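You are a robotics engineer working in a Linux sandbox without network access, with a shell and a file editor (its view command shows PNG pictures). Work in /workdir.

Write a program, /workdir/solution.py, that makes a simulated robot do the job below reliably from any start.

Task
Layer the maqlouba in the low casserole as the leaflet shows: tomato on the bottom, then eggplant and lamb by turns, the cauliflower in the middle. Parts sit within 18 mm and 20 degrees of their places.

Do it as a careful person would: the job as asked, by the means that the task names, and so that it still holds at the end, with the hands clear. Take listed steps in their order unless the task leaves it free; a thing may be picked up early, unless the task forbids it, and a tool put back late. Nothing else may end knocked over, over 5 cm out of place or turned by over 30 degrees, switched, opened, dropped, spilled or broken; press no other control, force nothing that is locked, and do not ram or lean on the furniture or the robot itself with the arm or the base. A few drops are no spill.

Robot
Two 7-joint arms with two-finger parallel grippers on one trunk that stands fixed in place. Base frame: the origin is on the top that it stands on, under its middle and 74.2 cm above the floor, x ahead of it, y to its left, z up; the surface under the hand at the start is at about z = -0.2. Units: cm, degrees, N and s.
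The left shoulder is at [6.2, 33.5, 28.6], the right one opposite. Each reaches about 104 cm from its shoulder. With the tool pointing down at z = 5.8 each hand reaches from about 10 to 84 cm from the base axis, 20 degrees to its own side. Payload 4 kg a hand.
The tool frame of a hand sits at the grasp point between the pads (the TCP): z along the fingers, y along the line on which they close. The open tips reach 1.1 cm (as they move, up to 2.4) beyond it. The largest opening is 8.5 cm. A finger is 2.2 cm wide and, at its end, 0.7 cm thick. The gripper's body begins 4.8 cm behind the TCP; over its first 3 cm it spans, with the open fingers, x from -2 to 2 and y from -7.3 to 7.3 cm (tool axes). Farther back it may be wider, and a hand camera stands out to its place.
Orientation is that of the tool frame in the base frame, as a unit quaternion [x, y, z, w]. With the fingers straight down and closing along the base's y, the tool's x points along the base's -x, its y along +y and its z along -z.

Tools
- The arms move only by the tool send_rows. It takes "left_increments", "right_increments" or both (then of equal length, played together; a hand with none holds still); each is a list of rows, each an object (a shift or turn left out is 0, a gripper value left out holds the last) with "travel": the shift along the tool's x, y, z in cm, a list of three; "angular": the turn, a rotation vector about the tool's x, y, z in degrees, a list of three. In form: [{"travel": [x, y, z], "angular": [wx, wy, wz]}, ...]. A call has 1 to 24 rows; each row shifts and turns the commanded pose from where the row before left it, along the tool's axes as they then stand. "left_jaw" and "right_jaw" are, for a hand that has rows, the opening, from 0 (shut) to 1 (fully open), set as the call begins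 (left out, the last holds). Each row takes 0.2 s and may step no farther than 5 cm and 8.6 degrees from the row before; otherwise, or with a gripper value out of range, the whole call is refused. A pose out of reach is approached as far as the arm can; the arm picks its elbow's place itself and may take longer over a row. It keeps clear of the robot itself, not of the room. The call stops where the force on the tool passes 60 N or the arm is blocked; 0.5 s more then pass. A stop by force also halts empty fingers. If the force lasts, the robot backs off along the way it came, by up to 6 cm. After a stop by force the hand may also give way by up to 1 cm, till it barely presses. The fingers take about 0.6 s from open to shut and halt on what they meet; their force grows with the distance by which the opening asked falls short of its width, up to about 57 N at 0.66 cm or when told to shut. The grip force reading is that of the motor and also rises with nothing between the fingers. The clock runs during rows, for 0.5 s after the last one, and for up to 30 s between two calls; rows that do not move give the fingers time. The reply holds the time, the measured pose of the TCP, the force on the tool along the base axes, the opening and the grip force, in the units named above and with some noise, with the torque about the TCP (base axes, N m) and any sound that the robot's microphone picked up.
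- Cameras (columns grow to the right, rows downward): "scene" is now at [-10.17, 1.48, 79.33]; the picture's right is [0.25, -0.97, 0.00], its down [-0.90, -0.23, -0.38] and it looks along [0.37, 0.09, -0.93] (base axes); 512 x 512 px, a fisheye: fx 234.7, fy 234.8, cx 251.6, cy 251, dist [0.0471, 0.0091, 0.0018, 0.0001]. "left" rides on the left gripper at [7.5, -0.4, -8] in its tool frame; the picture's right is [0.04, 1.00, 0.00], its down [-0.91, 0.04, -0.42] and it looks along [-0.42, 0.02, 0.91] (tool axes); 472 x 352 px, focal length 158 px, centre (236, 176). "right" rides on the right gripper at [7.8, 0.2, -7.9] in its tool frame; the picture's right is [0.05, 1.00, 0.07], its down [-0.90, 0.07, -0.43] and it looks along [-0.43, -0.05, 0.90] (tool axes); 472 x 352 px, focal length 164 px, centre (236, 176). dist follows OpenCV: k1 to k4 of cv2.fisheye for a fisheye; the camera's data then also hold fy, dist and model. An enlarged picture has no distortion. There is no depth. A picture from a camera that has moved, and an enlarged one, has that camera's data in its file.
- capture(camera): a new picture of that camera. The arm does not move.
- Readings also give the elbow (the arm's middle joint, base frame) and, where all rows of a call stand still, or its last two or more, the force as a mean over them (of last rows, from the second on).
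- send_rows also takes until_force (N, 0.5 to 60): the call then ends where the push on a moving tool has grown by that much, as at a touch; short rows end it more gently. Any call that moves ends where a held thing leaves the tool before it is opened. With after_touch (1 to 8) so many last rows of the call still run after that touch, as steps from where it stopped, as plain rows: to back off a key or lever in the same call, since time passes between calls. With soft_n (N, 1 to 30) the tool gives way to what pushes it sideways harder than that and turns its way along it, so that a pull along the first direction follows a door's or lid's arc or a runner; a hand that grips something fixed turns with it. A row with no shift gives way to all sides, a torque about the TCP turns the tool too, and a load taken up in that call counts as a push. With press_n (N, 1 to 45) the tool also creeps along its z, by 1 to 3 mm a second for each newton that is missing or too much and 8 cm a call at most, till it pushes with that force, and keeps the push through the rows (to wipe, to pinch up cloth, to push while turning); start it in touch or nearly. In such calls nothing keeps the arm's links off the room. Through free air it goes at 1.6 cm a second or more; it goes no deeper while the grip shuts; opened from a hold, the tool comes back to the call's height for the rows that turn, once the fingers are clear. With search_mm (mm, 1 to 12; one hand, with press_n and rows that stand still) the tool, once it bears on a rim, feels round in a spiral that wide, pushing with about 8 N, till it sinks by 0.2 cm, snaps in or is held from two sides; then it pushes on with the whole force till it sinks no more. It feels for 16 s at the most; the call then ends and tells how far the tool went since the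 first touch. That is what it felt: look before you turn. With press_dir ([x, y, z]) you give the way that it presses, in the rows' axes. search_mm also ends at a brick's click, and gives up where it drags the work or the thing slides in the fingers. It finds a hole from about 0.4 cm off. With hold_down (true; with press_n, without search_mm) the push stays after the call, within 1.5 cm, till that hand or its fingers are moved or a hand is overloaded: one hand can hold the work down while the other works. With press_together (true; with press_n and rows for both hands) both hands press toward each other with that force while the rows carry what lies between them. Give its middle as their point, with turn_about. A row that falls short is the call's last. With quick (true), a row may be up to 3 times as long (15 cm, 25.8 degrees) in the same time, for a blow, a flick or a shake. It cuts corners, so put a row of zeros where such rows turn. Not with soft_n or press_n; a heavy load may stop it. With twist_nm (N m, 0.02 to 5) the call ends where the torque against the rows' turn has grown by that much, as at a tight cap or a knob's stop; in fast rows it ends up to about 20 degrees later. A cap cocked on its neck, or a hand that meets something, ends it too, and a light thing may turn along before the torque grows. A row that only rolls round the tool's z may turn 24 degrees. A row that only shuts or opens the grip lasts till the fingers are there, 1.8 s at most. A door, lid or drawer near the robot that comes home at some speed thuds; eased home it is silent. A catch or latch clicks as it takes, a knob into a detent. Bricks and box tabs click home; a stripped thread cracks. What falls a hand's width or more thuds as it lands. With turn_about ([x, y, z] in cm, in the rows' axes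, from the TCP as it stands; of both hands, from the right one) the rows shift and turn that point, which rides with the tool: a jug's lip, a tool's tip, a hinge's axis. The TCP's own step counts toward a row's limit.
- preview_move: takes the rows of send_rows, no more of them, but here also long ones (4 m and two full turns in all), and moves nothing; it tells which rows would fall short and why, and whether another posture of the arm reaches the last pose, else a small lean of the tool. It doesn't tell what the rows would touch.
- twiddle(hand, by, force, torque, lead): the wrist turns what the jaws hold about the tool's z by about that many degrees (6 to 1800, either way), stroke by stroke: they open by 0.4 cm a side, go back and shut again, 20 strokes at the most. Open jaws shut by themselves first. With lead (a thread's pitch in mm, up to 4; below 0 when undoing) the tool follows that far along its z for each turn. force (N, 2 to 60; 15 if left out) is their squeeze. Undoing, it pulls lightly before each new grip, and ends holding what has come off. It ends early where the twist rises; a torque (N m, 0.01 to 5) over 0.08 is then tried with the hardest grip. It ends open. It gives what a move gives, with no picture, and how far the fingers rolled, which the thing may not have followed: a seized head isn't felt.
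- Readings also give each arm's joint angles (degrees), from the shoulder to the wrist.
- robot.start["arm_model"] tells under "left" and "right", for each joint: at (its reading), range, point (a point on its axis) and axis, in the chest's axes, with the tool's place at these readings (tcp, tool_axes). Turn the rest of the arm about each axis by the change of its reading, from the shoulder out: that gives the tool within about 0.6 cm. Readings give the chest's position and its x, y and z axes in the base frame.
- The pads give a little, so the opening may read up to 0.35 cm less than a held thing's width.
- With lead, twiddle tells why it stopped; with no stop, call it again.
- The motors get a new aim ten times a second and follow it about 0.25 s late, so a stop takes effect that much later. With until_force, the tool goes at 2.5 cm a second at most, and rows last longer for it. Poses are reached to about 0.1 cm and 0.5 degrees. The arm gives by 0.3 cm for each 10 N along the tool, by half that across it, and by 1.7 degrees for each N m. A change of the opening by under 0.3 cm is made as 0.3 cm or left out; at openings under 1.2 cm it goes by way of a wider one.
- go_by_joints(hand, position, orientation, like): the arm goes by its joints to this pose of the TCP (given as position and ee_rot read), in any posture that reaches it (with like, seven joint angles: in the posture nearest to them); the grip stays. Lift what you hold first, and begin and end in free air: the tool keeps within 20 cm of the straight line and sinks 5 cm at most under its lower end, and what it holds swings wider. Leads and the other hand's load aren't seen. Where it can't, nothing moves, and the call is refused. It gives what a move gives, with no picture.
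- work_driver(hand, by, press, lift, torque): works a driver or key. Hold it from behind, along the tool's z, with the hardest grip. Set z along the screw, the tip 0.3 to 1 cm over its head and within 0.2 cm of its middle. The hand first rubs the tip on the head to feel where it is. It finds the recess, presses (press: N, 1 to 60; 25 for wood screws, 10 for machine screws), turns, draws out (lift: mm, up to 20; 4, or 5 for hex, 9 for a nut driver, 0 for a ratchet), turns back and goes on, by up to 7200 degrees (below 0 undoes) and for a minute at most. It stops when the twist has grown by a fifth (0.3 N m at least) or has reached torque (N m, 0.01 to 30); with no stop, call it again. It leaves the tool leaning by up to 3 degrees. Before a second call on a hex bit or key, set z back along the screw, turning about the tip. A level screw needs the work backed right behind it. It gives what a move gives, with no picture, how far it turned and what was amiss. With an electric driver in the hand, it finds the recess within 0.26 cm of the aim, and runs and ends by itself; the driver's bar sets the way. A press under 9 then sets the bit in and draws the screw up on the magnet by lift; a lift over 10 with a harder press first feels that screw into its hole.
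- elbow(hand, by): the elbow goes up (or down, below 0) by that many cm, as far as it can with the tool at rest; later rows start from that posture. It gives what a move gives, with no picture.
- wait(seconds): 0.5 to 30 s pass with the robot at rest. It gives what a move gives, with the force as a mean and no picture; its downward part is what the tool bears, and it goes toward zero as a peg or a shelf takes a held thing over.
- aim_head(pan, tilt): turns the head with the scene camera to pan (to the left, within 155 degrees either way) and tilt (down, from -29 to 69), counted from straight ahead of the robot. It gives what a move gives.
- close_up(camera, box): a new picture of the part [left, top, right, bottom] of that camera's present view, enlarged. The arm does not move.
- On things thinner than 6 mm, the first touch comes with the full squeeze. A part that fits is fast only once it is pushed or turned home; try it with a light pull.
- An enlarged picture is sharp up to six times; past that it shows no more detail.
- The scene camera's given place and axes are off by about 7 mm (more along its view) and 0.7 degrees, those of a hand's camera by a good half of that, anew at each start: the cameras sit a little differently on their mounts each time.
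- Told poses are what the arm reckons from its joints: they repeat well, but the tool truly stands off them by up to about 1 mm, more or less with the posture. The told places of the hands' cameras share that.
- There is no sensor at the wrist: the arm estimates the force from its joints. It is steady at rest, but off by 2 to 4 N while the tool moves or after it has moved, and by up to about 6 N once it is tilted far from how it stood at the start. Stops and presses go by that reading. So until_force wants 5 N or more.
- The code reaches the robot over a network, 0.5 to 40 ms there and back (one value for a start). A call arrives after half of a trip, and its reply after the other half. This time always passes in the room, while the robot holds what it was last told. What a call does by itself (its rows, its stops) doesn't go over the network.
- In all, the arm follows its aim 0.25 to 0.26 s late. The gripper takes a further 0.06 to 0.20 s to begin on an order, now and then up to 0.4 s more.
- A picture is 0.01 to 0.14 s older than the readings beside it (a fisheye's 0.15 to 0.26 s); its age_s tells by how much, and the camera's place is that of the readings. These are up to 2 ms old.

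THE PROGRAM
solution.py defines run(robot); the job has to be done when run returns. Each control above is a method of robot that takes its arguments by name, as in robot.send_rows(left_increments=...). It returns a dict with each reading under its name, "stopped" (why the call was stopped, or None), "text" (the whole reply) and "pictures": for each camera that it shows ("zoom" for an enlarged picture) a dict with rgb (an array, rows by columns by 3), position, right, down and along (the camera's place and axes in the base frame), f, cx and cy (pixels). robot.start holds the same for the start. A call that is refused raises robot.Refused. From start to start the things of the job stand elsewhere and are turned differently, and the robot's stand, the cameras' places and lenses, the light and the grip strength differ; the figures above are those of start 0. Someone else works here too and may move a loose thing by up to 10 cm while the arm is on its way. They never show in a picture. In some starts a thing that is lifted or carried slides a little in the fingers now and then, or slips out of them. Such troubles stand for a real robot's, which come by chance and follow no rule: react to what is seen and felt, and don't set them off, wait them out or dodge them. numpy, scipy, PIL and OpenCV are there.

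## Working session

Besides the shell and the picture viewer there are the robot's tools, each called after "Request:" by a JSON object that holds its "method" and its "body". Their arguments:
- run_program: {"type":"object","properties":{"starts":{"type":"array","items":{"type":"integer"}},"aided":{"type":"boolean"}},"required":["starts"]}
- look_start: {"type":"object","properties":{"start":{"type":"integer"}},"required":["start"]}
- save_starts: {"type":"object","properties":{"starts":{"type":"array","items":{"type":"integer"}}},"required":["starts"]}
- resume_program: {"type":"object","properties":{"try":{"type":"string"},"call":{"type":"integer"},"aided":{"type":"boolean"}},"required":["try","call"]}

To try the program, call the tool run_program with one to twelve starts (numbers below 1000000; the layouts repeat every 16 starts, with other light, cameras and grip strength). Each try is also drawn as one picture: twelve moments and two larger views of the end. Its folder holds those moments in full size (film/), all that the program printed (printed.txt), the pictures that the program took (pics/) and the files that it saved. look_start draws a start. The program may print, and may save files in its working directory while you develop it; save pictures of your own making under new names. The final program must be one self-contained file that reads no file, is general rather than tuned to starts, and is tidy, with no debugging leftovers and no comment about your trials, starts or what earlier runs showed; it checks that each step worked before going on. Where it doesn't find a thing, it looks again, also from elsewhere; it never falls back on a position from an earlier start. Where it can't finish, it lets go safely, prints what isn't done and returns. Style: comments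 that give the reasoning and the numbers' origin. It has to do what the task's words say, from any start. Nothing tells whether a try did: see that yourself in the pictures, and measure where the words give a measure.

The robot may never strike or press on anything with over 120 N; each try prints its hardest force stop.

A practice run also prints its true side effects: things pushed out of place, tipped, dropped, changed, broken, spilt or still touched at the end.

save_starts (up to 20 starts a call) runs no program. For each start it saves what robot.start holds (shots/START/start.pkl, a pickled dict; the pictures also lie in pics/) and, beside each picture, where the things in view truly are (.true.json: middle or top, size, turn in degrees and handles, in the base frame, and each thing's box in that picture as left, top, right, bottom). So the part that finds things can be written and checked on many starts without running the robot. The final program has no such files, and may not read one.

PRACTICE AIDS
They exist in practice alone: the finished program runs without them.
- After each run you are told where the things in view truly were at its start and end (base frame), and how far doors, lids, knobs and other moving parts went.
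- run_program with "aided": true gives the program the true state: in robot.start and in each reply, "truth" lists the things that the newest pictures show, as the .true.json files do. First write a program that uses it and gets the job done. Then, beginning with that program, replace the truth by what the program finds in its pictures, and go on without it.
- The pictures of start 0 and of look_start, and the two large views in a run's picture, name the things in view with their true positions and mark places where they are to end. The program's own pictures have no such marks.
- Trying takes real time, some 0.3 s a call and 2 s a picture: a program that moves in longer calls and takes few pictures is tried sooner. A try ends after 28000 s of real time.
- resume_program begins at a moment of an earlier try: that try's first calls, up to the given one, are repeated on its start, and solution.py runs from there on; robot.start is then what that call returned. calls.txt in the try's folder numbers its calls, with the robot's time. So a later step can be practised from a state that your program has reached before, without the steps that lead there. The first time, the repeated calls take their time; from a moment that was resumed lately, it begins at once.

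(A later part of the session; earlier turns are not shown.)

```bash
cd /workdir && for s in 154 139 150; do echo == $s; grep -A100 MISPLACE runs/057_start$s/log.txt | grep -v -E "jaws|release|near|locate_pot|  hand" | sed -E 's/t[0-9.]+\/[0-9]+ //g; s/\|.*//' | cut -c1-150 | head -30; done
```

```text
== 154
MISPLACE 60
  review 2 t1.7/56! e1.1/69 e0.3/65 e0.4/66 l0.2/34 l0.3/53 l0.6/55 c1.7/59!  
  review 3 t1.7/54! e1.1/68 e0.3/64 e0.4/64 l0.2/34 l0.3/51 l0.7/53 c1.7/59!  
  grasp c4.74 w3.9 o5.7 lean15 dir170 held[0.   0.   1.49] j[ 36.  25. -72.]
  grasp c4.74 w3.9 o5.7 lean15 dir170 held[0.   0.   1.49] j[ 36.  25. -72.]
  grasp c0.89 w5.3 o6.2 lean8 dir-120 held[ 0.01 -0.    1.71] j[ 11.  31. -37.]
  grasp c0.89 w5.3 o6.2 lean8 dir-120 held[ 0.01 -0.    1.71] j[ 11.  31. -37.]
  grasp c0.69 w5.0 o6.8 lean7 dir-146 held[ 0.03 -0.    1.91] j[ 15.  28. -62.]
  grasp c0.69 w5.0 o6.8 lean7 dir-146 held[ 0.03 -0.    1.91] j[ 15.  28. -62.]
   STOP stopped in row 6 (right hand): the held thing left the tool; the comma [(4.72, 1.5)]
   in  lay_down right 123
Trying again: stopped in row 6 (right hand): the held thing left the tool; the commanded pose is now the measured one.
  review 2 t2.1/39! e0.2/71 e0.6/70 l0.4/53 l0.7/52 l1.2/55!  
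  review 3 t2.2/40! e0.2/64 e0.6/64 l0.4/51 l0.7/54 l1.2/48!  
  grasp None
  grasp c4.26 w5.0 o5.9 lean0 dir-20 held[-0.   -0.    1.77] j[-0. 27. 55.]
  grasp c4.26 w5.0 o5.9 lean0 dir-20 held[-0.   -0.    1.77] j[-0. 27. 55.]
  grasp None
  grasp c0.85 w5.3 o6.2 lean0 dir-59 held[-0.   -0.    1.57] j[ 0. 36. 14.]
  grasp c0.85 w5.3 o6.2 lean0 dir-59 held[-0.   -0.    1.57] j[ 0. 36. 14.]
  grasp c1.43 w3.0 o4.8 lean9 dir-2 held[-0.   -0.    1.91] j[-5. 45. 61.]
  grasp c1.43 w3.0 o4.8 lean9 dir-2 held[-0.   -0.    1.91] j[-5. 45. 61.]
  grasp c0.61 w5.0 o6.8 lean15 dir-41 held[-0.06  0.    2.04] j[35. 15. 67.]
  grasp c0.61 w5.0 o6.8 lean15 dir-41 held[-0.06  0.    2.04] j[35. 15. 67.]
  review 2 e0.2/70 l0.4/55 l0.8/57  
1191s inspect right toma [ 61.45 -40.83   1.66] 2 -> lamb [ 61.33 -40.58   3.54] t0 s0.39 ledge err [-0.17  0.02 -0.56] T106
1198s inspect right caul [ 42.07 -57.04   1.39] 2 -> caul [ 41.99 -56.99   1.33] t0 s0.47 err [-0.01  0.01  0.03] T0
1210s inspect right toma [ 89.28 -14.46   1.92] 2 -> None
stock Leaflet(foot=array([56.33, -7.36,  0.31]), backward=np.int64(48)) [-47.99  61.91] e(70,-31)70 t(61,-40)37 c(36,-45)33 l(41,-55)32 t(58,-25)24 l(
Trying again: no more tomato was in sight.
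== 139
MISPLACE 180
  review 2 e0.2/68 e0.6/71 e0.5/63 l0.4/50 l0.3/49 l0.2/47 c1.7/61!  
  review 3 e0.2/65 e0.6/68 e0.5/62 l0.4/52 l0.3/47 l0.2/46 c1.7/60!  
  grasp None
  grasp c2.39 w4.5 o5.4 lean7 dir-86 held[ 0.   -0.    1.55] j[ 1. 26. -3.]
  grasp c2.39 w4.5 o5.4 lean7 dir-86 held[ 0.   -0.    1.55] j[ 1. 26. -3.]
  grasp c0.00 w4.0 o5.8 lean0 dir-10 held[-0.    0.    1.17] j[-0. 17. 72.]
  grasp c0.00 w4.0 o5.8 lean0 dir-10 held[-0.    0.    1.17] j[-0. 17. 72.]
932s inspect right lamb [ 48.83 -46.71   2.29] 2 -> lamb [ 48.84 -46.71   2.25] t0 s0.59 ledge err [ 0.04 -0.01  0.15] T0
  grasp c1.36 w3.6 o5.4 lean7 dir148 held[0.09 0.   2.56] j[ 13.  34. -88.]
  review 2 e0.2/69 e0.7/72 e0.5/68 l0.5/60 l0.2/52 l0.5/43  
985s inspect right caul [ 47.59 -10.93   2.32] 2 -> caul [ 47.52 -10.92   2.21] t0 s0.55 ledge err [ 0.02 -0.02  0.01] T0
  grasp c0.06 w4.0 o5.8 lean7 dir-80 held[-0.   0.   1.3] j[ -6.  24. -25.]
  review 2 e0.2/69 e0.7/69 e0.5/66 l0.5/51 l0.1/51 l0.4/42 c0.2/70  
== 150
MISPLACE 60
  review 2 e0.2/70 e0.3/70 e0.2/72 l0.1/53 l0.2/49 l0.1/45 c1.7/69!  
  review 3 e0.2/67 e0.3/71 e0.2/67 l0.2/53 l0.2/51 l0.1/46 c1.8/65!  
  grasp c6.23 w4.3 o5.2 lean23 dir140 held[-0.  -0.   1.4] j[ -40.   36. -136.]
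  grasp c6.23 w4.3 o5.2 lean23 dir140 held[-0.  -0.   1.4] j[ -40.   36. -136.]
843s inspect left caul [43.62 19.13  2.42] 2 -> caul [43.55 19.43  2.25] t0 s0.58 ledge err [-0.05  0.03  0.05] T0
  grasp c0.06 w4.3 o6.1 lean7 dir-60 held[-0.   -0.    1.18] j[18. 21. 71.]
  review 2 e0.2/67 e0.5/69 e0.3/65 l0.1/56 l0.2/49 l0.1/51 c0.1/60  
```

```bash
cd /workdir && ls && cat build.sh && wc -l src/* && cat src/g_job.py
```

```text
build.sh
dev
montage.py
pics
runs
shots
solution.py
src
start0
v
#!/bin/bash
cd /workdir; cat src/[a-g]_*.py > solution.py; [ "$1" = final ] || cat dev/trace.py >> solution.py; python3 -c "import ast;ast.parse(open('solution.py').read())"; wc -l solution.py
   225 src/a_head.py
   236 src/b_arm.py
   371 src/c_world.py
   160 src/d_see.py
   385 src/e_pieces.py
   241 src/f_plan.py
   476 src/g_job.py
  2094 total
# --------------------------------------------------------------------------------------------
# The job
# --------------------------------------------------------------------------------------------
class Job:
    def __init__(self, robot):
        self.robot = robot
        self.arms = [Arm(robot, side) for side in ('left', 'right')]
        self.world = None
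        self.busy = None        # the arm that worked last
        self.grasp = None       # the one made last
        self.empty = []         # points at which a close look found nothing
        self.dropped = set()    # the kinds, other than slices, of which a piece has slipped
        self.prepared = False
        self.searches = self.setbacks = self.slips = 0      # since a piece last came to its place

    # ---- moving --------------------------------------------------------------------------

    def rise(self, arm):
        height = self.world.travel_height(arm)
        if arm.position[2] < height - 1.5:
            arm.go_to(under_open_sky(arm.position))
            arm.go_to(at_height(arm.position, height))

    def get_clear(self, arm):
        """Lean a caught wrist 3 cm toward the casserole, over which there is room. The TCP rises
        by as much as that lowers a fingertip."""
        wrist = arm.posture(arm.position, arm.axes)[0]
        aim = wrist + 3 * unit(at_height(self.world.pot.rim - wrist, 0))
        lean = turn(swing(wrist - arm.position, aim - arm.position))
        arm.follow(arm.line(arm.position + 0.4 * UP, lean @ arm.axes, step=0.1))
        arm.caught = False

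    def travel(self, arm, position, axes):
        """Joints 1 and 3 may wind against each other, toward their stops, when the upper arm
        passes the vertical. They are wound back before going on, with the wrist 28 cm out."""
        if abs(arm.read('joint angles')[2]) > 75:
            direction = np.clip(arm.polar()[1], -40, 40)
            poses = arm.from_polar(np.column_stack(
                grid(28, direction + around(60, 15), 24, 0, 0, 0)))
            cost = (self.world.cost(arm, *poses, FULL_OPENING, passing=True)
                    + norm(poses[0] - arm.position) / 100)
            for pose in cheapest(*poses, cost, 1):
                with suppress(NoPath, self.robot.Refused):
                    self.fly(arm, *pose)
                    arm.unwind()
        self.fly(arm, position, axes)

    def fly(self, arm, position, axes):
        """Go to a pose over the things on the table; empty fingers open on the way. Farther to
        the side than ever before, the hand goes slowly and feels for a wall."""
        world = self.world
        self.rise(arm)
        try:
            poses = world.route(arm, position, axes)
            known = world.known_part(arm, poses)
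            opening = FULL_OPENING if arm.held is None else None
            arm.go(poses[:known], opening)
            arm.go(poses[known:], opening, until_force=2 * TOUCH_FORCE)
            world.note_visit(arm)
        except Setback:
            world.failed.append((arm, position, axes))
            raise
        finally:
            arm.raise_elbow()

    def rest(self, arm, point):
        """Take an arm out of the way of work at a point and at the casserole."""
        for position, axes in self.world.resting_poses(arm, point):
            with suppress(NoPath):
                if norm(position - arm.position) > 1:
                    self.travel(arm, position, axes)
                return
        raise NoPath(f"the {arm.side} arm can't get out of the way")

    def use(self, arm, point):
        try:
            self.rest(self.world.other(arm), point)
        except NoPath:
            self.rest(arm, point)
            self.rest(self.world.other(arm), point)
        self.busy = arm
        return arm

    def bother(self, arm, point):
        """The effort of bringing something from a point, more for each failure there."""
        failures = sum(each is arm and level_distance(position, point) < 8
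                       for each, position, _ in self.world.failed)
        return effort(arm, point) + effort(arm, self.world.pot.rim) / 2 + 0.6 * failures

    def arm_for(self, point):
        return self.use(min(self.arms, key=lambda arm: self.bother(arm, point)
                            - 0.3 * (arm is self.busy)), point)

    def fold(self, arm):
        """Draw a hand in and up, where it hides little and looks down on the arm's own foot. It
        comes straight in before it swings, since a wall may be near."""
        distance, direction = arm.polar()[:2]
        arm.go(arm.curve([arm.polar(), [min(distance, 36), direction, 33, 0, 0, 0]]))
        arm.raise_elbow()
        arm.go(arm.curve([arm.polar(), [18, direction, 47, 0, 0, 0], [18, 0, 47, 0, 0, 0]]))

    # ---- looking -------------------------------------------------------------------------

    def overlook(self):
        """Fold the arms; return the casserole and the leaflet as the head sees them, and enlarged
        views of the table with their middles."""
        for arm in self.arms:
            self.fold(arm)
        for pan, tilt in ((-10, 60), (25, 50), (-45, 50)):
            self.robot.aim_head(pan=pan, tilt=tilt)
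            scene = View.of(self.robot.capture(camera='scene')['pictures']['scene'])
            # The search covers what both arms reach, on the top that the robot stands on.
            pot, seen = find_rim(scene, Pot(np.array([40, 0, POT_DEPTH]), 0.97, 0), 40, 0.12)
            leaflet, read = find_leaflet(scene, pot)
            if min(seen, read) > 0.35:
                break
        else:
            raise Setback("the casserole and the leaflet aren't seen")
        tiles = []
        for back, left in product((-19, 17), (-40, 0, 40)):
            middle = at_height(pot.rim, 0) + turn_about(UP, leaflet.backward) @ [back, left, 0]
            reply = self.robot.close_up(camera='scene', box=scene.box_round(circle(middle, 25)))
            tiles.append((View.of(reply['pictures']['zoom']), middle))
        # The hands see what the mast and the arms' columns hide from the head.
        hidden = [(arm, np.array([13, np.sign(arm.shoulder[1]) * out, 0]))
                  for arm in self.arms for out in (12, 52)]
        return pot, leaflet, tiles, [(arm.view(circle(at, 22)), at) for arm, at in hidden]

    def take_stock(self, seen_pot, leaflet, head_tiles, hand_tiles):
        """Find the food in the views from `overlook`."""
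        world = self.world
        # The head camera's error shows at the casserole, unless that has been moved since.
        error = world.pot.rim - seen_pot.rim
        error *= norm(error) < 4
        world.leaflet = replace(leaflet, foot=leaflet.foot + error)
        world.outside, self.empty = [], []
        for view, middle in head_tiles:
            self.note_spots(replace(view, position=view.position + error), middle, 25)
        for view, middle in hand_tiles:
            self.note_spots(view, middle, 22)

    def note_spots(self, view, middle, span):
        """Add what a view shows outside the casserole to the known pieces."""
        world = self.world
        spots = [piece for piece in
                 spot(view, at_height(middle, world.pot.table + 2), span, world.pot.scale)
                 if world.sight_clearance(piece.centre, view.position) > -1.5
                 and world.pot.distance(piece.centre) > 0
                 and world.leaflet.distance(piece.centre) > 0
                 and world.leaflet.local(piece.centre)[0] < LEAFLET_DEPTH
                 and piece.centre[0] > -6       # the table ends behind the robot's feet
                 and all(level_distance(piece.centre, point) > 2 for point in self.empty)]
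        for piece in spots:
            if piece.score > SURE_SPOT:
                world.note_free(piece.centre)
        world.outside = distinct(world.outside + spots)
        world.clearings = [point for point in world.clearings if all(
            level_distance(piece.centre, point) > 6 for piece in spots if piece.score > SURE_SPOT)]
        return spots

    def look(self, arm, point, earlier=(), height=19.0):
        """A view down on a point from another side than the earlier ones."""
        for pose in self.world.viewpoints(arm, point, height, [view.position for view in earlier]):
            try:
                self.travel(arm, *pose)
            except NoPath:
                continue
            return arm.view(circle(point, 0.55 * height))
        self.world.failed.append((arm, point, np.zeros((3, 3))))
        raise Setback("the hand can't look at a place")

    def measure(self, views, point):
        """Fit the pieces round a point outside the casserole; return the one at it, or None."""
        world, gauge = self.world, Gauge(views, point)
        spots = [piece for view in views for piece in self.note_spots(view, point, 11)]
        found = []
        for piece in distinct(spots):
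            same = [each.centre for each in spots if same_spot(each.centre, piece.centre)]
            if len(same) > 1 and level_distance(piece.centre, point) < 8:
                found.append(gauge.identify(replace(piece, centre=np.mean(same, axis=0))))
        found = distinct(filter(None, found))
        settled = np.array([point, *(piece.centre for piece in found)])
        world.outside = found + [piece for piece in world.outside
                                 if not same_spot(piece.centre, settled).any()]
        for piece in found:
            if same_spot(piece.centre, point):
                piece.ledge = gauge.ledge(piece, world.pot.table + BOARD_THICKNESS)
                return piece
        return None

    def inspect(self, arm, guess):
        """Look closely at a piece outside the casserole. If it isn't there, look over the
        surroundings for it and return None."""
        point = at_height(guess.centre, self.world.pot.table + 2)
        views = [self.look(arm, point)]
        views.append(self.look(arm, point, views))
        piece = self.measure(views, point)
        missed = piece is None and guess.score > SURE_SPOT
        # Two views may also mislead about a piece that seems tipped or may have tumbled.
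        if missed or piece and (piece.tilt > 45 or piece.kind in self.dropped):
            with suppress(Setback):
                for _ in range(2):
                    views.append(self.look(arm, point, views))
            piece = self.measure(views, point)
        if piece is None:
            self.empty.append(point)
            if missed:
                self.note_spots(self.look(arm, point, height=34), point, 20)
        return piece

    def review(self, arm):
        """Measure all that should be in the casserole."""
        world = self.world
        middle = world.pot.floor + 2 * UP
        views = [self.look(arm, middle, height=22)]
        for _ in range(2):
            views.append(self.look(arm, middle, views, height=22))
            found, missing = recognise(world.inside, views, world.pot)
            if not missing and not strays(found, world.pot):
                break
            if len(views) == 2 and self.locate_pot(arm):
                return
        world.inside = found
        if missing:
            self.note_spots(self.look(arm, middle, height=40), middle, 25)

    def locate_pot(self, arm):
        """Measure the casserole anew; return whether it has moved. What is in it went along."""
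        world, old = self.world, self.world.pot
        self.travel(arm, *world.over_pot(arm, 0, (0, 0, 26)))
        new, _ = fit_rim([arm.view()], old, height_doubt=0.001, camera_doubt=0.001)
        if norm(new.rim - old.rim) < 0.3 and abs(new.far_handle - old.far_handle) < 2.5:
            return False
        world.pot = replace(new, scale=old.scale)
        axes = turn_about(UP, new.far_handle - old.far_handle)
        world.inside = [piece.moved(new.rim - axes @ old.rim, axes) for piece in world.inside]
        return True

    def calibrate(self, arm):
        """Find the error of a hand camera's mounting, and with it the casserole. Views with the
        hand turned, shifted and lowered give all but the height; a touch of the floor adds that."""
        world = self.world
        views = []
        for roll, rim in ((0, (0, 0, 28)), (-90, (3, 0, 19)), (0, (3, 12, 19)), (90, (3, 0, 19)),
                          (0, (3, -12, 19)), (0, (5, 0, 14))):
            with suppress(NoPath):
                self.travel(arm, *world.over_pot(arm, roll, rim))
                views.append(arm.told_view(circle(world.pot.rim, 17)))
        if len(views) < 3:
            raise Setback("the hand can't look at the casserole from enough sides")
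        world.pot, _ = fit_rim(views, world.pot, height_doubt=1.0, camera_doubt=0.4)
        floor, axes = world.pot.floor, arm.axes
        self.travel(arm, at_height(floor, world.travel_height(arm) + 1), axes)
        arm.go(arm.line(floor + (tip_reach(2.0) + 1.8) * UP), opening=2.0)
        if not arm.feel_way_to(arm.position - 3.5 * UP):
            raise Setback("the casserole's floor isn't felt")
        felt = arm.position[2] - np.abs(arm.axes[2]) @ [PAD_HALF_WIDTH, 0, tip_reach(arm.opening)]
        world.pot, arm.camera_error = fit_rim(
            views, replace(world.pot, rim=world.pot.rim + (felt - floor[2]) * UP),
            height_doubt=0.02, camera_doubt=0.4)

    def search(self):
        """Look for missing food: by turns from the head, and with the hands all over the table."""
        world = self.world
        self.searches += 1
        if self.searches % 2:
            for arm in self.arms:
                self.rest(arm, world.pot.rim)
            self.take_stock(*self.overlook())
            return
        for left, back in product((-42, -14, 14, 42), (-25, -5, 15)):
            point = world.pot.floor + turn_about(UP, world.leaflet.backward) @ [back, left, 0]
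            if world.frame_distance(point) > 3:
                with suppress(Setback):
                    self.note_spots(self.look(self.arm_for(point), point, height=34), point, 20)

    # ---- handling ------------------------------------------------------------------------

    def pick(self, arm, piece):
        world = self.world
        grasp = self.grasp = plan_grasp(world, arm, piece)
        if grasp is None:
            world.failed.append((arm, piece.centre, np.zeros((3, 3))))
            raise Setback(f'no grasp of the {piece.kind} has room')
        near, entry = grasp.near, under_open_sky(grasp.near)
        self.travel(arm, at_height(entry, max(near[2], world.travel_height(arm))), grasp.axes)
        try:
            arm.go(arm.line(entry), grasp.opening)
            arm.go_to(near)
            gauge = Gauge([arm.view(circle(piece.centre, 6))], piece.centre)
            seen = gauge.refine(piece, (1, 1, 0.01), FIRM)
            if norm(seen.centre - piece.centre) > 0.5 or seen.score < 0.8 * FITS[piece.kind]:
                raise Setback(f"the {piece.kind} isn't where it was")
            if arm.feel_way_to(grasp.position) > 0.6 or arm.caught:
                raise Setback(f'the hand met something beside the {piece.kind}')
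            # A slice may slip once by chance; more slips, or a heavier piece's, mean slick pads.
            slick = bool(self.dropped) and piece.kind not in SLICE_PROFILES
            force = GRIP_FORCES[piece.kind] + 0.4 * (max(self.slips - 1, 0) + slick)
            if not arm.grip(grasp.width, GIVES[piece.kind], min(force, FIRMEST_GRIP)):
                raise Setback(f"the fingers don't feel the {piece.kind}")
        except Setback:
            world.failed.append((arm, grasp.position, grasp.axes))
            piece.measured = False
            arm.set_jaws(grasp.opening)
            arm.follow(arm.line(near))
            raise
        arm.held = grasp.held.moved((grasp.position - arm.position) @ arm.axes, np.eye(3))
        arm.held_width = grasp.width if piece.kind in SLICE_PROFILES else arm.opening + 0.1
        if piece in world.inside:
            world.inside.remove(piece)
        else:
            world.outside.remove(piece)
            if piece.tilt < 5 and (piece.ledge is None or norm(piece.ledge) > 2.5):
                world.clearings.append(piece.centre - piece.reach(-UP) * UP)
        arm.go(arm.line(near, step=1.0))

    def check_grip(self, arm):
        """See how the piece sits in the fingers, which it may have slid in or slipped out of."""
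        world, held = self.world, arm.held
        position, squash = arm.position, arm.opening / arm.held_width
        view = arm.view_of_held()
        seen = find_in_hand([view], held, squash)
        if has_slid(held, seen):
            # Things behind it may fake its outline, but not the same one from two heights.
            arm.go_to(position + 3 * UP)
            seen = find_in_hand([view, arm.view_of_held()], held, squash)
            arm.go_to(position)
        # Glare may hide its outline, and a tomato may press very lightly; either sign will do.
        if seen.score > CLEAR_OUTLINE or arm.feels_piece():
            arm.held = seen if convincing(seen) else held
            return
        arm.held = None
        self.slips += 1
        self.dropped |= {held.kind} - set(SLICE_PROFILES)       # slices have no wrong side
        if self.grasp.by_ends:
            world.failed.append((arm, self.grasp.position, self.grasp.axes))
        arm.set_jaws(FULL_OPENING if position[2] > world.pot.rim[2] else arm.held_width + 0.6)
        below = at_height(position + arm.axes @ held.centre, world.pot.table + 2)
        (world.inside if world.pot.holds(below) else world.outside).append(
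            replace(held, centre=below, axes=np.eye(3), measured=False, score=1.0, fallen=True))
        raise Setback(f"the {held.kind} isn't in the fingers")

    def lay_down(self, arm):
        world = self.world
        height = world.travel_height(arm)
        self.rise(arm)
        for _ in range(4):
            self.check_grip(arm)
            release = plan_release(world, arm, arm.held, arm.held_width)
            if release.position is None:
                raise Setback(f'there is no room to lay the {arm.held.kind} down')
            above = at_height(release.position, height)
            if norm(above - arm.position) > 2 or norm(turn_vector(arm.axes.T @ release.axes)) > 20:
                self.travel(arm, above, release.axes)
            elif (not world.pot.holds(above) or stands_still(arm.view(), world.pot)
                  or not self.locate_pot(arm)):
                break
        else:
            raise Setback(f'the {arm.held.kind} or the casserole keeps moving')
        arm.go(arm.line(above, release.axes))
        arm.go(arm.line(release.position + 2 * UP, step=1.5))
        # A piece that comes down on a corner would wedge the tomatoes apart.
        planned = arm.held
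        self.check_grip(arm)
        if has_slid(planned, arm.held):
            raise Setback(f'the {planned.kind} has slid in the fingers')
        if arm.feel_way_to(release.position) > max(0.7, arm.held.size[2] / 3):
            world.failed.append((arm, release.position, release.axes))
            raise Setback(f'the {arm.held.kind} met something on its way down')
        laid = replace(arm.held.moved(arm.position, arm.axes), measured=False, score=1.0,
                       fallen=False)
        arm.set_jaws(arm.held_width + 0.6)
        arm.held = None
        (world.inside if world.pot.holds(laid.centre) else world.outside).append(laid)
        arm.go(arm.line(above, step=1.5))

    # ---- the order of things -------------------------------------------------------------

    def prepare(self):
        pot, leaflet, *tiles = self.overlook()
        self.world = World(self.arms, replace(pot, far_handle=leaflet.backward), leaflet)
        self.take_stock(pot, leaflet, *tiles)       # roughly, to learn where the table is free
        for arm in self.arms:
            self.calibrate(self.use(arm, pot.rim))
        self.take_stock(pot, leaflet, *tiles)
        self.prepared = True

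    def likeliest(self, kind):
        """The piece outside that is surest to be of a kind and easiest to bring, or None."""
        def rank(piece):
            doubt = 0 if piece.kind == kind else 2 + min(unlikeness(kind, piece.tone), 9) / 3
            return (doubt + 4 * (not piece.measured and piece.score < SURE_SPOT) - piece.score
                    + min(self.bother(arm, piece.centre) for arm in self.arms))

        def possible(piece):
            if piece.measured:
                return piece.kind == kind
            # Each search in vain admits fainter spots. Glare makes slices look like the floret.
            return (piece.score > SURE_SPOT - 0.03 * (1 + self.searches)
                    and self.world.depth_in_free(piece.centre) > -10
                    and (piece.kind in (kind, 'cauliflower')
                         or unlikeness(kind, piece.tone) < UNLIKE - 1 + self.searches))

        return min(filter(possible, self.world.outside), key=rank, default=None)

    def step(self):
        """Do the next thing; return whether the job is done."""
        world = self.world
        caught = [arm for arm in self.arms if arm.caught]
        holding = [arm for arm in self.arms if arm.held is not None]
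        if caught and world is not None:
            self.get_clear(caught[0])
        elif not self.prepared:
            self.prepare()
        elif holding:
            self.lay_down(holding[0])
        elif not all(piece.measured for piece in world.inside):
            self.review(self.use(self.busy, world.pot.rim) if self.setbacks < 2
                        else self.arm_for(world.pot.rim))
        elif stray := in_the_way(world):
            arm = self.arm_for(stray.centre)
            self.pick(arm, next((piece for piece in (stray, *hemming(world, stray))
                                 if plan_grasp(world, arm, piece)), stray))
        elif places := next_places(world):
            guess = self.likeliest(places[0].kind)
            if guess is None:
                # It may also have fallen into the casserole unseen.
                world.inside.append(replace(places[0], measured=False, fallen=True))
                self.search()
                raise Setback(f'no more {places[0].kind} was in sight')
            arm = self.arm_for(guess.centre)
            piece = self.inspect(arm, guess)
            if piece is not None and piece.kind == places[0].kind:
                self.pick(arm, piece)
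        else:
            return True
        return False

    def work(self):
        """Step on until the job is done or many steps have brought it no further."""
        fewest, idle = np.inf, 0
        while idle < 40 and self.setbacks < 14:
            try:
                if self.step():
                    return
            except Setback as setback:
                print(f'Trying again: {setback}.')
                self.setbacks += 1
            idle += 1
            if self.prepared and len(open_places(self.world)) < fewest:
                fewest = len(open_places(self.world))
                idle = self.searches = self.setbacks = self.slips = 0

    def wind_up(self):
        """Put down what is still held, take the hands away and tell what isn't done."""
        if self.world is None:
            print('Not done: nothing has been laid.')
            return
        for arm in self.arms:
            with suppress(Setback, self.robot.Refused):
                if arm.held is not None:
                    arm.feel_way_to(at_height(arm.position, self.world.pot.table))
                    arm.set_jaws(arm.held_width + 0.6)
                    arm.held = None
                self.rest(arm, self.world.pot.rim)
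        for step, place in open_places(self.world):
            print(f'Not done: step {step + 2} of the leaflet lacks a piece of {place.kind}.')


def run(robot):
    job = Job(robot)
    try:
        job.work()
    except robot.Refused as refusal:
        print(f'Stopping: {refusal}')
    job.wind_up()
```

```bash
cd /workdir && cat src/a_head.py src/b_arm.py
```

```text
"""Layer the maqlouba in the low casserole, in the order and pattern of the leaflet.

The head camera finds the casserole, the leaflet and the food. Each hand camera is then
calibrated on the casserole's rim. Piece by piece, a hand looks from two sides, fits the piece's
shape, picks the grasp with most room, grips softly, checks how the piece sits in the fingers
and where the casserole stands, lays the piece down and looks whether it lies in its place.

Lengths are in cm, angles in degrees and forces in N, in the base frame unless stated otherwise.
"""
from contextlib import suppress
from dataclasses import dataclass, field, replace
from functools import lru_cache
from itertools import combinations, product
from operator import itemgetter

import cv2
import numpy as np
from scipy import ndimage
from scipy.optimize import least_squares
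from scipy.spatial.transform import Rotation

# --------------------------------------------------------------------------------------------
# The things. Casserole and food share one scale, which is measured on the rim; these are their
# sizes at scale 1.
# --------------------------------------------------------------------------------------------
RIM_RADIUS = 12.75
RIM_WIDTH = 0.58
POT_HEIGHT = 8.43
POT_DEPTH = 8.05
HANDLE_REACH = 15.9        # from the casserole's axis
HANDLE_HALF_WIDTH = 4.2
SIZES = {'tomato': (5.51, 5.51, 1.23), 'eggplant': (5.93, 5.93, 1.54),
         'lamb': (4.88, 3.90, 3.19), 'cauliflower': (4.32, 4.32, 3.33)}
# A slice's side as (height, radius), in shares of its thickness and its diameter.
SLICE_PROFILES = {'tomato': ((-0.5, 0.485), (0, 0.5), (0.4, 0.495)),
                  'eggplant': ((-0.5, 0.47), (0, 0.495), (0.5, 0.482))}
# The floret is a ball, cut flat below; its widest part lies a little under its middle.
FLORET_PROFILE = ((-0.5, 0.366), (-0.35, 0.442), (-0.15, 0.495), (0.05, 0.483), (0.25, 0.402),
                  (0.48, 0.15))
# A lamb chunk is the hull of balls at these points, fitted to its outlines from all sides. Its
# lumps tell which face it lies on.
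LAMB_BALL_RADIUS = 0.64
LAMB_BALLS = ((-1.78, -0.62, -0.75), (-1.32, -1.08, -1.07), (-1.56, -1.03, 0.66),
              (-1.70, 0.95, -1.06), (-1.76, 0.71, -1.02), (-1.54, 1.26, 0.53), (-1.17, 1.15, 0.98),
              (1.57, -0.97, -0.20), (1.19, -1.15, -1.02), (1.32, -1.17, 0.67), (0.78, -1.15, 0.83),
              (1.80, 0.94, -0.43), (1.29, 1.28, -1.01), (1.30, 1.07, 0.97))
# The turns that put it on each of its six faces, the right one first.
LAMB_RESTS = ((0, 0, 0), (-80, 0, 0), (90, 0, 0), (180, 0, 0), (0, 90, 0), (0, -90, 0))
BOARD_THICKNESS = 1.25
LEAFLET_WIDTH, LEAFLET_LENGTH = 42.0, 29.7      # an A3 sheet
LEAFLET_LEAN, LEAFLET_DEPTH = 27.0, 19.3        # it leans back on a stand of this depth

# The leaflet's steps 2 to 6: the kind, its distance from the middle as a share of the rim's
# radius, and its bearings from the far handle, as measured in the drawing "from above". There a
# lamb chunk only just bridges two tomatoes, so these are drawn 2.5 degrees (0.3 cm) toward it.
STEPS = (('tomato', 0.0, (0,)),
         ('tomato', 0.546, (32.5, 87.5, 152.5, 207.5, 272.5, 327.5)),
         ('eggplant', 0.513, (0, 120, 240)),
         ('lamb', 0.476, (60, 180, 300)),
         ('cauliflower', 0.0, (0,)))

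UP = np.array([0.0, 0.0, 1.0])
CLOSING = np.array([0.0, 1.0, 0.0])             # the line of the jaws, in the tool frame
FINGERS_DOWN = np.diag([1.0, -1.0, -1.0])       # tool axes with the camera toward +x


class Setback(Exception):
    """A step didn't work; the job can go on after another look."""


class NoPath(Setback):
    """A pose can't be reached from here; the arm hasn't moved."""


# --------------------------------------------------------------------------------------------
# Geometry
# --------------------------------------------------------------------------------------------
def norm(v):
    return np.linalg.norm(v, axis=-1)


def unit(v):
    return v / (norm(v)[..., None] + 1e-12)


def dot(a, b):
    return np.sum(a * b, axis=-1)


def wrap(angle, period=360.0):
    return (angle + period / 2) % period - period / 2


def heading(angle):
    """Level unit vectors with the given bearings."""
    angle = np.radians(angle)
    return np.stack([np.cos(angle), np.sin(angle), np.zeros_like(angle)], axis=-1)


def bearing(v):
    return np.degrees(np.arctan2(v[..., 1], v[..., 0]))


def angle_between(a, b):
    return np.degrees(np.arctan2(norm(np.cross(a, b)), dot(a, b)))


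def angle_about(axis, a, b):
    """The signed angle from a to b, both at right angles to the axis."""
    return np.degrees(np.arctan2(dot(axis, np.cross(a, b)), dot(a, b)))


def turn(vector):
    """Rotation matrices from rotation vectors."""
    vector = np.array(vector, float)
    matrices = Rotation.from_rotvec(vector.reshape(-1, 3), degrees=True).as_matrix()
    return matrices.reshape(vector.shape + (3,))


def turn_vector(matrix):
    return Rotation.from_matrix(matrix).as_rotvec(degrees=True)


def turn_about(axis, angle):
    return turn(np.asarray(angle, float)[..., None] * axis)


def swing(a, b):
    """The shortest rotation vector that takes direction a to direction b."""
    return unit(np.cross(a, b)) * angle_between(a, b)[..., None]


def grid(*ranges):
    """Every combination of the given values, as one flat array for each range."""
    return [values.ravel() for values in np.meshgrid(*ranges, indexing='ij')]


def around(span, step):
    return np.arange(-round(span / step), round(span / step) + 1) * step


def tilts(span, step):
    """Rotations about level axes."""
    return turn(np.column_stack(grid(around(span, step), around(span, step), 0)))


def circle(centre, radius, count=36):
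    return (np.asarray(centre)[..., None, :]
            + np.asarray(radius)[..., None, None] * heading(np.linspace(0, 360, count + 1)))


def polyline(corners, count):
    return np.concatenate([np.linspace(a, b, count, endpoint=False)
                           for a, b in zip(corners, corners[1:])] + [corners[-1:]])


def crossing(starts, directions):
    """The point nearest to some lines."""
    across = np.array([np.eye(3) - np.outer(each, each) for each in unit(directions)])
    return np.linalg.solve(across.sum(axis=0), np.einsum('nij,nj->i', across, starts))


def level_distance(a, b):
    return norm((a - b)[..., :2])


def at_height(point, height):
    return point * [1, 1, 0] + np.asarray(height)[..., None] * UP


@dataclass
class View:
    """A picture with its camera; the columns of `axes` are right, down and along."""
    rgb: np.ndarray
    position: np.ndarray
    axes: np.ndarray
    focal: float
    centre: np.ndarray
    fisheye: np.ndarray = None

    @classmethod
    def of(cls, picture):
        axes = np.column_stack([picture[name] for name in ('right', 'down', 'along')])
        return cls(np.asarray(picture['rgb']), np.array(picture['position'], float), axes,
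                   picture['f'], np.array([picture['cx'], picture['cy']]) - 0.5,
                   picture['dist'] if picture.get('model') == 'fisheye' else None)

    def corrected(self, error):
        """The same view with the camera shifted (error[:3]) and turned (error[3:]) in its axes."""
        return replace(self, position=self.position + self.axes @ error[:3],
                       axes=self.axes @ turn(error[3:]))

    def in_frame(self, origin, axes):
        return replace(self, position=(self.position - origin) @ axes, axes=axes.T @ self.axes)

    def project(self, points):
        local = (points - self.position) @ self.axes
        if self.fisheye is None:
            return self.centre + self.focal * local[..., :2] / np.maximum(local[..., 2:], 0.1)
        angle = np.arctan2(norm(local[..., :2]), local[..., 2])
        angle = angle * np.polyval([*self.fisheye[::-1], 1.0], angle ** 2)
        return self.centre + self.focal * unit(local[..., :2]) * angle[..., None]

    def on_level(self, pixels, height):
        """Where the rays through pixels of an undistorted picture meet a level plane."""
        rays = (pixels - self.centre) / self.focal @ self.axes[:, :2].T + self.axes[:, 2]
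        return self.position + rays * (height - self.position[2]) / rays[..., 2:]

    def shows(self, points):
        pixels = self.project(points)
        return np.all((pixels >= 1) & (pixels <= np.array(self.rgb.shape[1::-1]) - 2), axis=-1)

    def sample(self, image, points):
        """The image's values where a two-dimensional array of points appears."""
        return cv2.remap(image, self.project(points).astype(np.float32), None, cv2.INTER_LINEAR,
                         borderMode=cv2.BORDER_REPLICATE)

    def box_round(self, points):
        size = np.array(self.rgb.shape[1::-1])
        pixels = self.project(points)
        low = np.clip(pixels.min(axis=0), 0, size - 40)
        high = np.clip(pixels.max(axis=0), low + 40, size)
        return [int(value) for value in (*low, *high)]


# --------------------------------------------------------------------------------------------
# The arms
# --------------------------------------------------------------------------------------------
FULL_OPENING = 8.5
PAD_HALF_WIDTH = 1.1
TOUCH_FORCE = 6.0       # just over the 2 to 4 N by which the force estimate errs in motion
IDLE_FORCE = 0.4        # empty jaws at rest read up to 0.3 N


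def tip_reach(opening):
    """How far the fingertips stand beyond the TCP: they swing on 5.7 cm links, from 1.1 cm when
    open to 2.4 cm when shut."""
    return np.sqrt(5.7 ** 2 - (opening / 2 - 0.6) ** 2) - 3.28


class Arm:
    """One arm with its gripper and camera. A pose is a position and a matrix of tool axes."""

    def __init__(self, robot, side):
        self.robot, self.side = robot, side
        start = robot.start
        model = start['arm_model'][side]
        joints = np.array(model['point']) + start['chest position']
        self.shoulder = np.array([*joints[0, :2], joints[1, 2]])
        self.upper_arm = norm(joints[3] - joints[1])
        self.forearm = norm(joints[5] - joints[3])
        self.hand = norm(np.array(model['tcp']) - model['point'][5])
        # The arms are mirror images: joints 1, 3, 5 and 7 count in opposite senses.
        self.sense = np.sign(model['axis'][0][2])
        self.readings = start
        # The camera in the tool frame, and the error of that mounting once it is known.
        self.mount = View.of(start['pictures'][side]).in_frame(self.position, self.axes)
        self.camera_error = np.zeros(6)
        self.held = None        # the piece between the fingers, in the tool frame
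        self.held_width = 0.0
        self.caught = False     # whether the wrist or forearm has met something

    def read(self, name):
        return np.array(self.readings[f'{self.side}_{name}'], float)

    @property
    def opening(self):
        return float(self.read('gripper_width'))

    @property
    def grip_force(self):
        return float(self.read('finger_force'))

    @property
    def position(self):
        return self.read('position')

    @property
    def axes(self):
        return Rotation.from_quat(self.read('ee_rot')).as_matrix()

    def posture(self, position, axes):
        """Wrist, elbow and the angles of joints 5 to 7 with the elbow straight above the line
        from shoulder to wrist, which is near what the arm picks itself."""
        along = axes[..., 2]
        wrist = position - self.hand * along
        span = norm(wrist - self.shoulder)[..., None]
        toward = (wrist - self.shoulder) / span
        hinge = unit(np.cross(UP, toward))
        ahead = (self.upper_arm ** 2 + span ** 2 - self.forearm ** 2) / (2 * span)
        rise = np.sqrt(np.maximum(self.upper_arm ** 2 - ahead ** 2, 0))
        elbow = self.shoulder + ahead * toward + rise * np.cross(toward, hinge)
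        forearm = unit(wrist - elbow)
        wrist_hinge = unit(np.cross(forearm, along))
        return (wrist, elbow, angle_about(forearm, hinge, wrist_hinge),
                angle_between(forearm, along), angle_about(along, -axes[..., 1], wrist_hinge))

    def extremes(self, position, axes):
        """The hand's outermost points: the TCP, the camera and the wrist."""
        return position + np.array([0 * UP, self.mount.position, -self.hand * UP]) @ axes.T

    def to_polar(self, position, axes, roll_near=None):
        """A pose as the wrist's distance and bearing from the shoulder's axis, the TCP's height,
        and the tool's lean (two numbers) and roll as seen along that bearing. Straight lines in
        these numbers go round the arm's own foot and keep joint 7 away from its stop."""
        offset = position - self.hand * axes[:, 2] - self.shoulder
        local = turn_about(UP, -bearing(offset)) @ axes
        lean = swing(-UP, local[:, 2])
        if roll_near is None:
            roll_near = self.posture(position, axes)[4]
        roll = roll_near + wrap(bearing(turn(-lean) @ local[:, 0]) - roll_near)
        return np.array([norm(offset[:2]), bearing(offset), position[2], *lean[:2], roll])

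    def from_polar(self, polar):
        distance, direction, height, lean_x, lean_y, roll = np.moveaxis(polar, -1, 0)
        lean = turn(np.stack([lean_x, lean_y, np.zeros_like(roll)], axis=-1))
        axes = turn_about(UP, direction) @ lean @ turn_about(UP, roll) @ FINGERS_DOWN
        position = (self.shoulder + distance[..., None] * heading(direction)
                    + self.hand * axes[..., 2])
        position[..., 2] = height
        return position, axes

    def polar(self):
        return self.to_polar(self.position, self.axes, self.sense * self.read('joint angles')[6])

    def rows(self, poses):
        """The steps through some poses. They start from the measured pose, since the small errors
        of earlier steps would otherwise add up."""
        position, axes = self.position, self.axes
        rows = []
        for next_position, next_axes in poses:
            rows.append({'travel': ((next_position - position) @ axes).tolist(),
                         'angular': turn_vector(axes.T @ next_axes).tolist()})
            position, axes = next_position, next_axes
        return rows

    def follow(self, poses, opening=None, **options):
        """Go through the poses, one a row; return why the arm stopped early, or None."""
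        if opening is not None:
            options[f'{self.side}_jaw'] = float(np.clip(opening / FULL_OPENING, 0, 1))
        for first in range(0, len(poses), 24):
            part = poses[first:first + 24]
            self.readings = self.robot.send_rows(
                **{f'{self.side}_increments': self.rows(part)}, **options)
            stopped, (rest,) = self.readings['stopped'], self.rows(part[-1:])
            if not stopped and (norm(rest['travel']) > 1.0 or norm(rest['angular']) > 1.5):
                stopped = 'the arm fell short'
            if stopped:
                self.caught |= 'blocked' in stopped
                return stopped
        return None

    def line(self, position, axes=None, step=2.0):
        """Poses along a straight line from here, at most `step` and 6 degrees apart."""
        shift = position - self.position
        twist = np.zeros(3) if axes is None else turn_vector(self.axes.T @ axes)
        count = int(max(norm(shift) / step, norm(twist) / 6.0)) + 1
        return [(self.position + share * shift, self.axes @ turn(share * twist))
                for share in np.arange(1, count + 1) / count]

    def curve(self, corners, step=3.0):
        """Poses through corners in polar form, at most `step` and 7 degrees apart. The first and
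        last rows are short, so that a held piece isn't jerked and pictures after it are sharp."""
        dense = np.concatenate([np.linspace(a, b, 60) for a, b in zip(corners, corners[1:])])
        position, axes = self.from_polar(dense)
        twist = norm(turn_vector(np.swapaxes(axes[:-1], 1, 2) @ axes[1:]))
        rows = np.cumsum([0, *np.maximum(norm(np.diff(position, axis=0)) / step, twist / 7.0)])
        lengths = np.array([0.3, 0.6, *[1.0] * max(int(rows[-1]), 0), 0.6, 0.3, 0.1, 0.0])
        marks = np.cumsum(lengths) / lengths.sum() * rows[-1]
        polar = np.column_stack([np.interp(marks, rows, column) for column in dense.T])
        return list(zip(*self.from_polar(polar)))

    def go(self, poses, opening=None, **options):
        """Go through the poses. If something is in the way, go back by a few of them."""
        way = [(self.position, self.axes), *poses]
        stopped = self.follow(poses, opening, **options)
        if stopped and 'left the tool' not in stopped:
            here = self.extremes(self.position, self.axes)
            nearest = np.argmin([norm(self.extremes(*pose) - here).sum() for pose in way])
            self.follow(self.line(*way[max(nearest - 2, 0)]), until_force=2 * TOUCH_FORCE)
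        if stopped:
            raise Setback(stopped)

    def go_to(self, position):
        if norm(position - self.position) > 0.01:
            self.go(self.line(position))

    def feel_way_to(self, position):
        """Go slowly until something is touched; return how far is left to go. Rows of 0.2 cm
        let the force overshoot by only a few newtons. The force estimate can fake a touch, so
        only one that comes again at the same spot counts."""
        left = np.inf
        while self.follow(self.line(position, step=0.2), until_force=TOUCH_FORCE):
            before, left = left, norm(position - self.position)
            if left < 0.3 or left > before - 0.5 or self.caught:
                return left
        return 0.0

    def set_jaws(self, opening):
        self.follow([(self.position, self.axes)], opening)

    def squeeze(self, opening):
        """Close the jaws to an opening and return their force at rest. They make no move under
        0.3 cm, so they take a run-up."""
        self.set_jaws(opening + 0.6)
        self.set_jaws(opening)
        for _ in range(4):
            width, force = self.opening, self.grip_force
            self.readings = self.robot.wait(seconds=0.5)
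            if abs(self.opening - width) < 0.06 and abs(self.grip_force - force) < 1.5:
                break
        return (force + self.grip_force) / 2

    def grip(self, width, give, force):
        """Close on a piece just until the jaws press with a force; return whether they feel it.
        Jaws that are held up a millimetre short may drive on with full force, which crushes food;
        so the steps are well under the piece's give, and shortest after the first touch."""
        self.set_jaws(width)        # this centres it
        opening = width - 0.6 * give
        while (felt := self.squeeze(opening)) < force and opening > width - 1.1:
            opening -= give * (0.25 if felt > IDLE_FORCE else 0.4)
        return felt > IDLE_FORCE

    def feels_piece(self):
        """Whether the jaws press on something; a faint force is read several times."""
        forces = [self.grip_force]
        while len(forces) < 6 and np.mean(forces) < 2 * IDLE_FORCE:
            self.readings = self.robot.wait(seconds=0.5)
            forces.append(self.grip_force)
        return np.mean(forces) > 0.7 * IDLE_FORCE

    def raise_elbow(self):
        """The elbow drifts sideways over many moves; poses are planned with it on top."""
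        if norm(self.read('elbow') - self.posture(self.position, self.axes)[1]) > 8:
            self.readings = self.robot.elbow(hand=self.side, by=20)

    def unwind(self):
        """Turn joint 3 to its middle and joint 1 against it. This leaves the hand where it is if
        the upper arm stands upright."""
        angles = self.read('joint angles')
        angles[[0, 2]] -= angles[2]
        self.readings = self.robot.go_by_joints(
            hand=self.side, position=self.position.tolist(), like=angles.tolist(),
            orientation=Rotation.from_matrix(self.axes).as_quat().tolist())

    def told_view(self, points=None):
        """A picture, enlarged on the points if any are given, with the camera as it is told."""
        if points is None:
            return View.of(self.robot.capture(camera=self.side)['pictures'][self.side])
        box = self.mount.box_round((points - self.position) @ self.axes)
        return View.of(self.robot.close_up(camera=self.side, box=box)['pictures']['zoom'])

    def view(self, points=None):
        return self.told_view(points).corrected(self.camera_error)

    def view_of_held(self):
        """A view of the piece between the fingers, in the tool frame."""
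        view = self.view(circle(self.position + self.axes @ self.held.centre, 4.5))
        return view.in_frame(self.position, self.axes)
```

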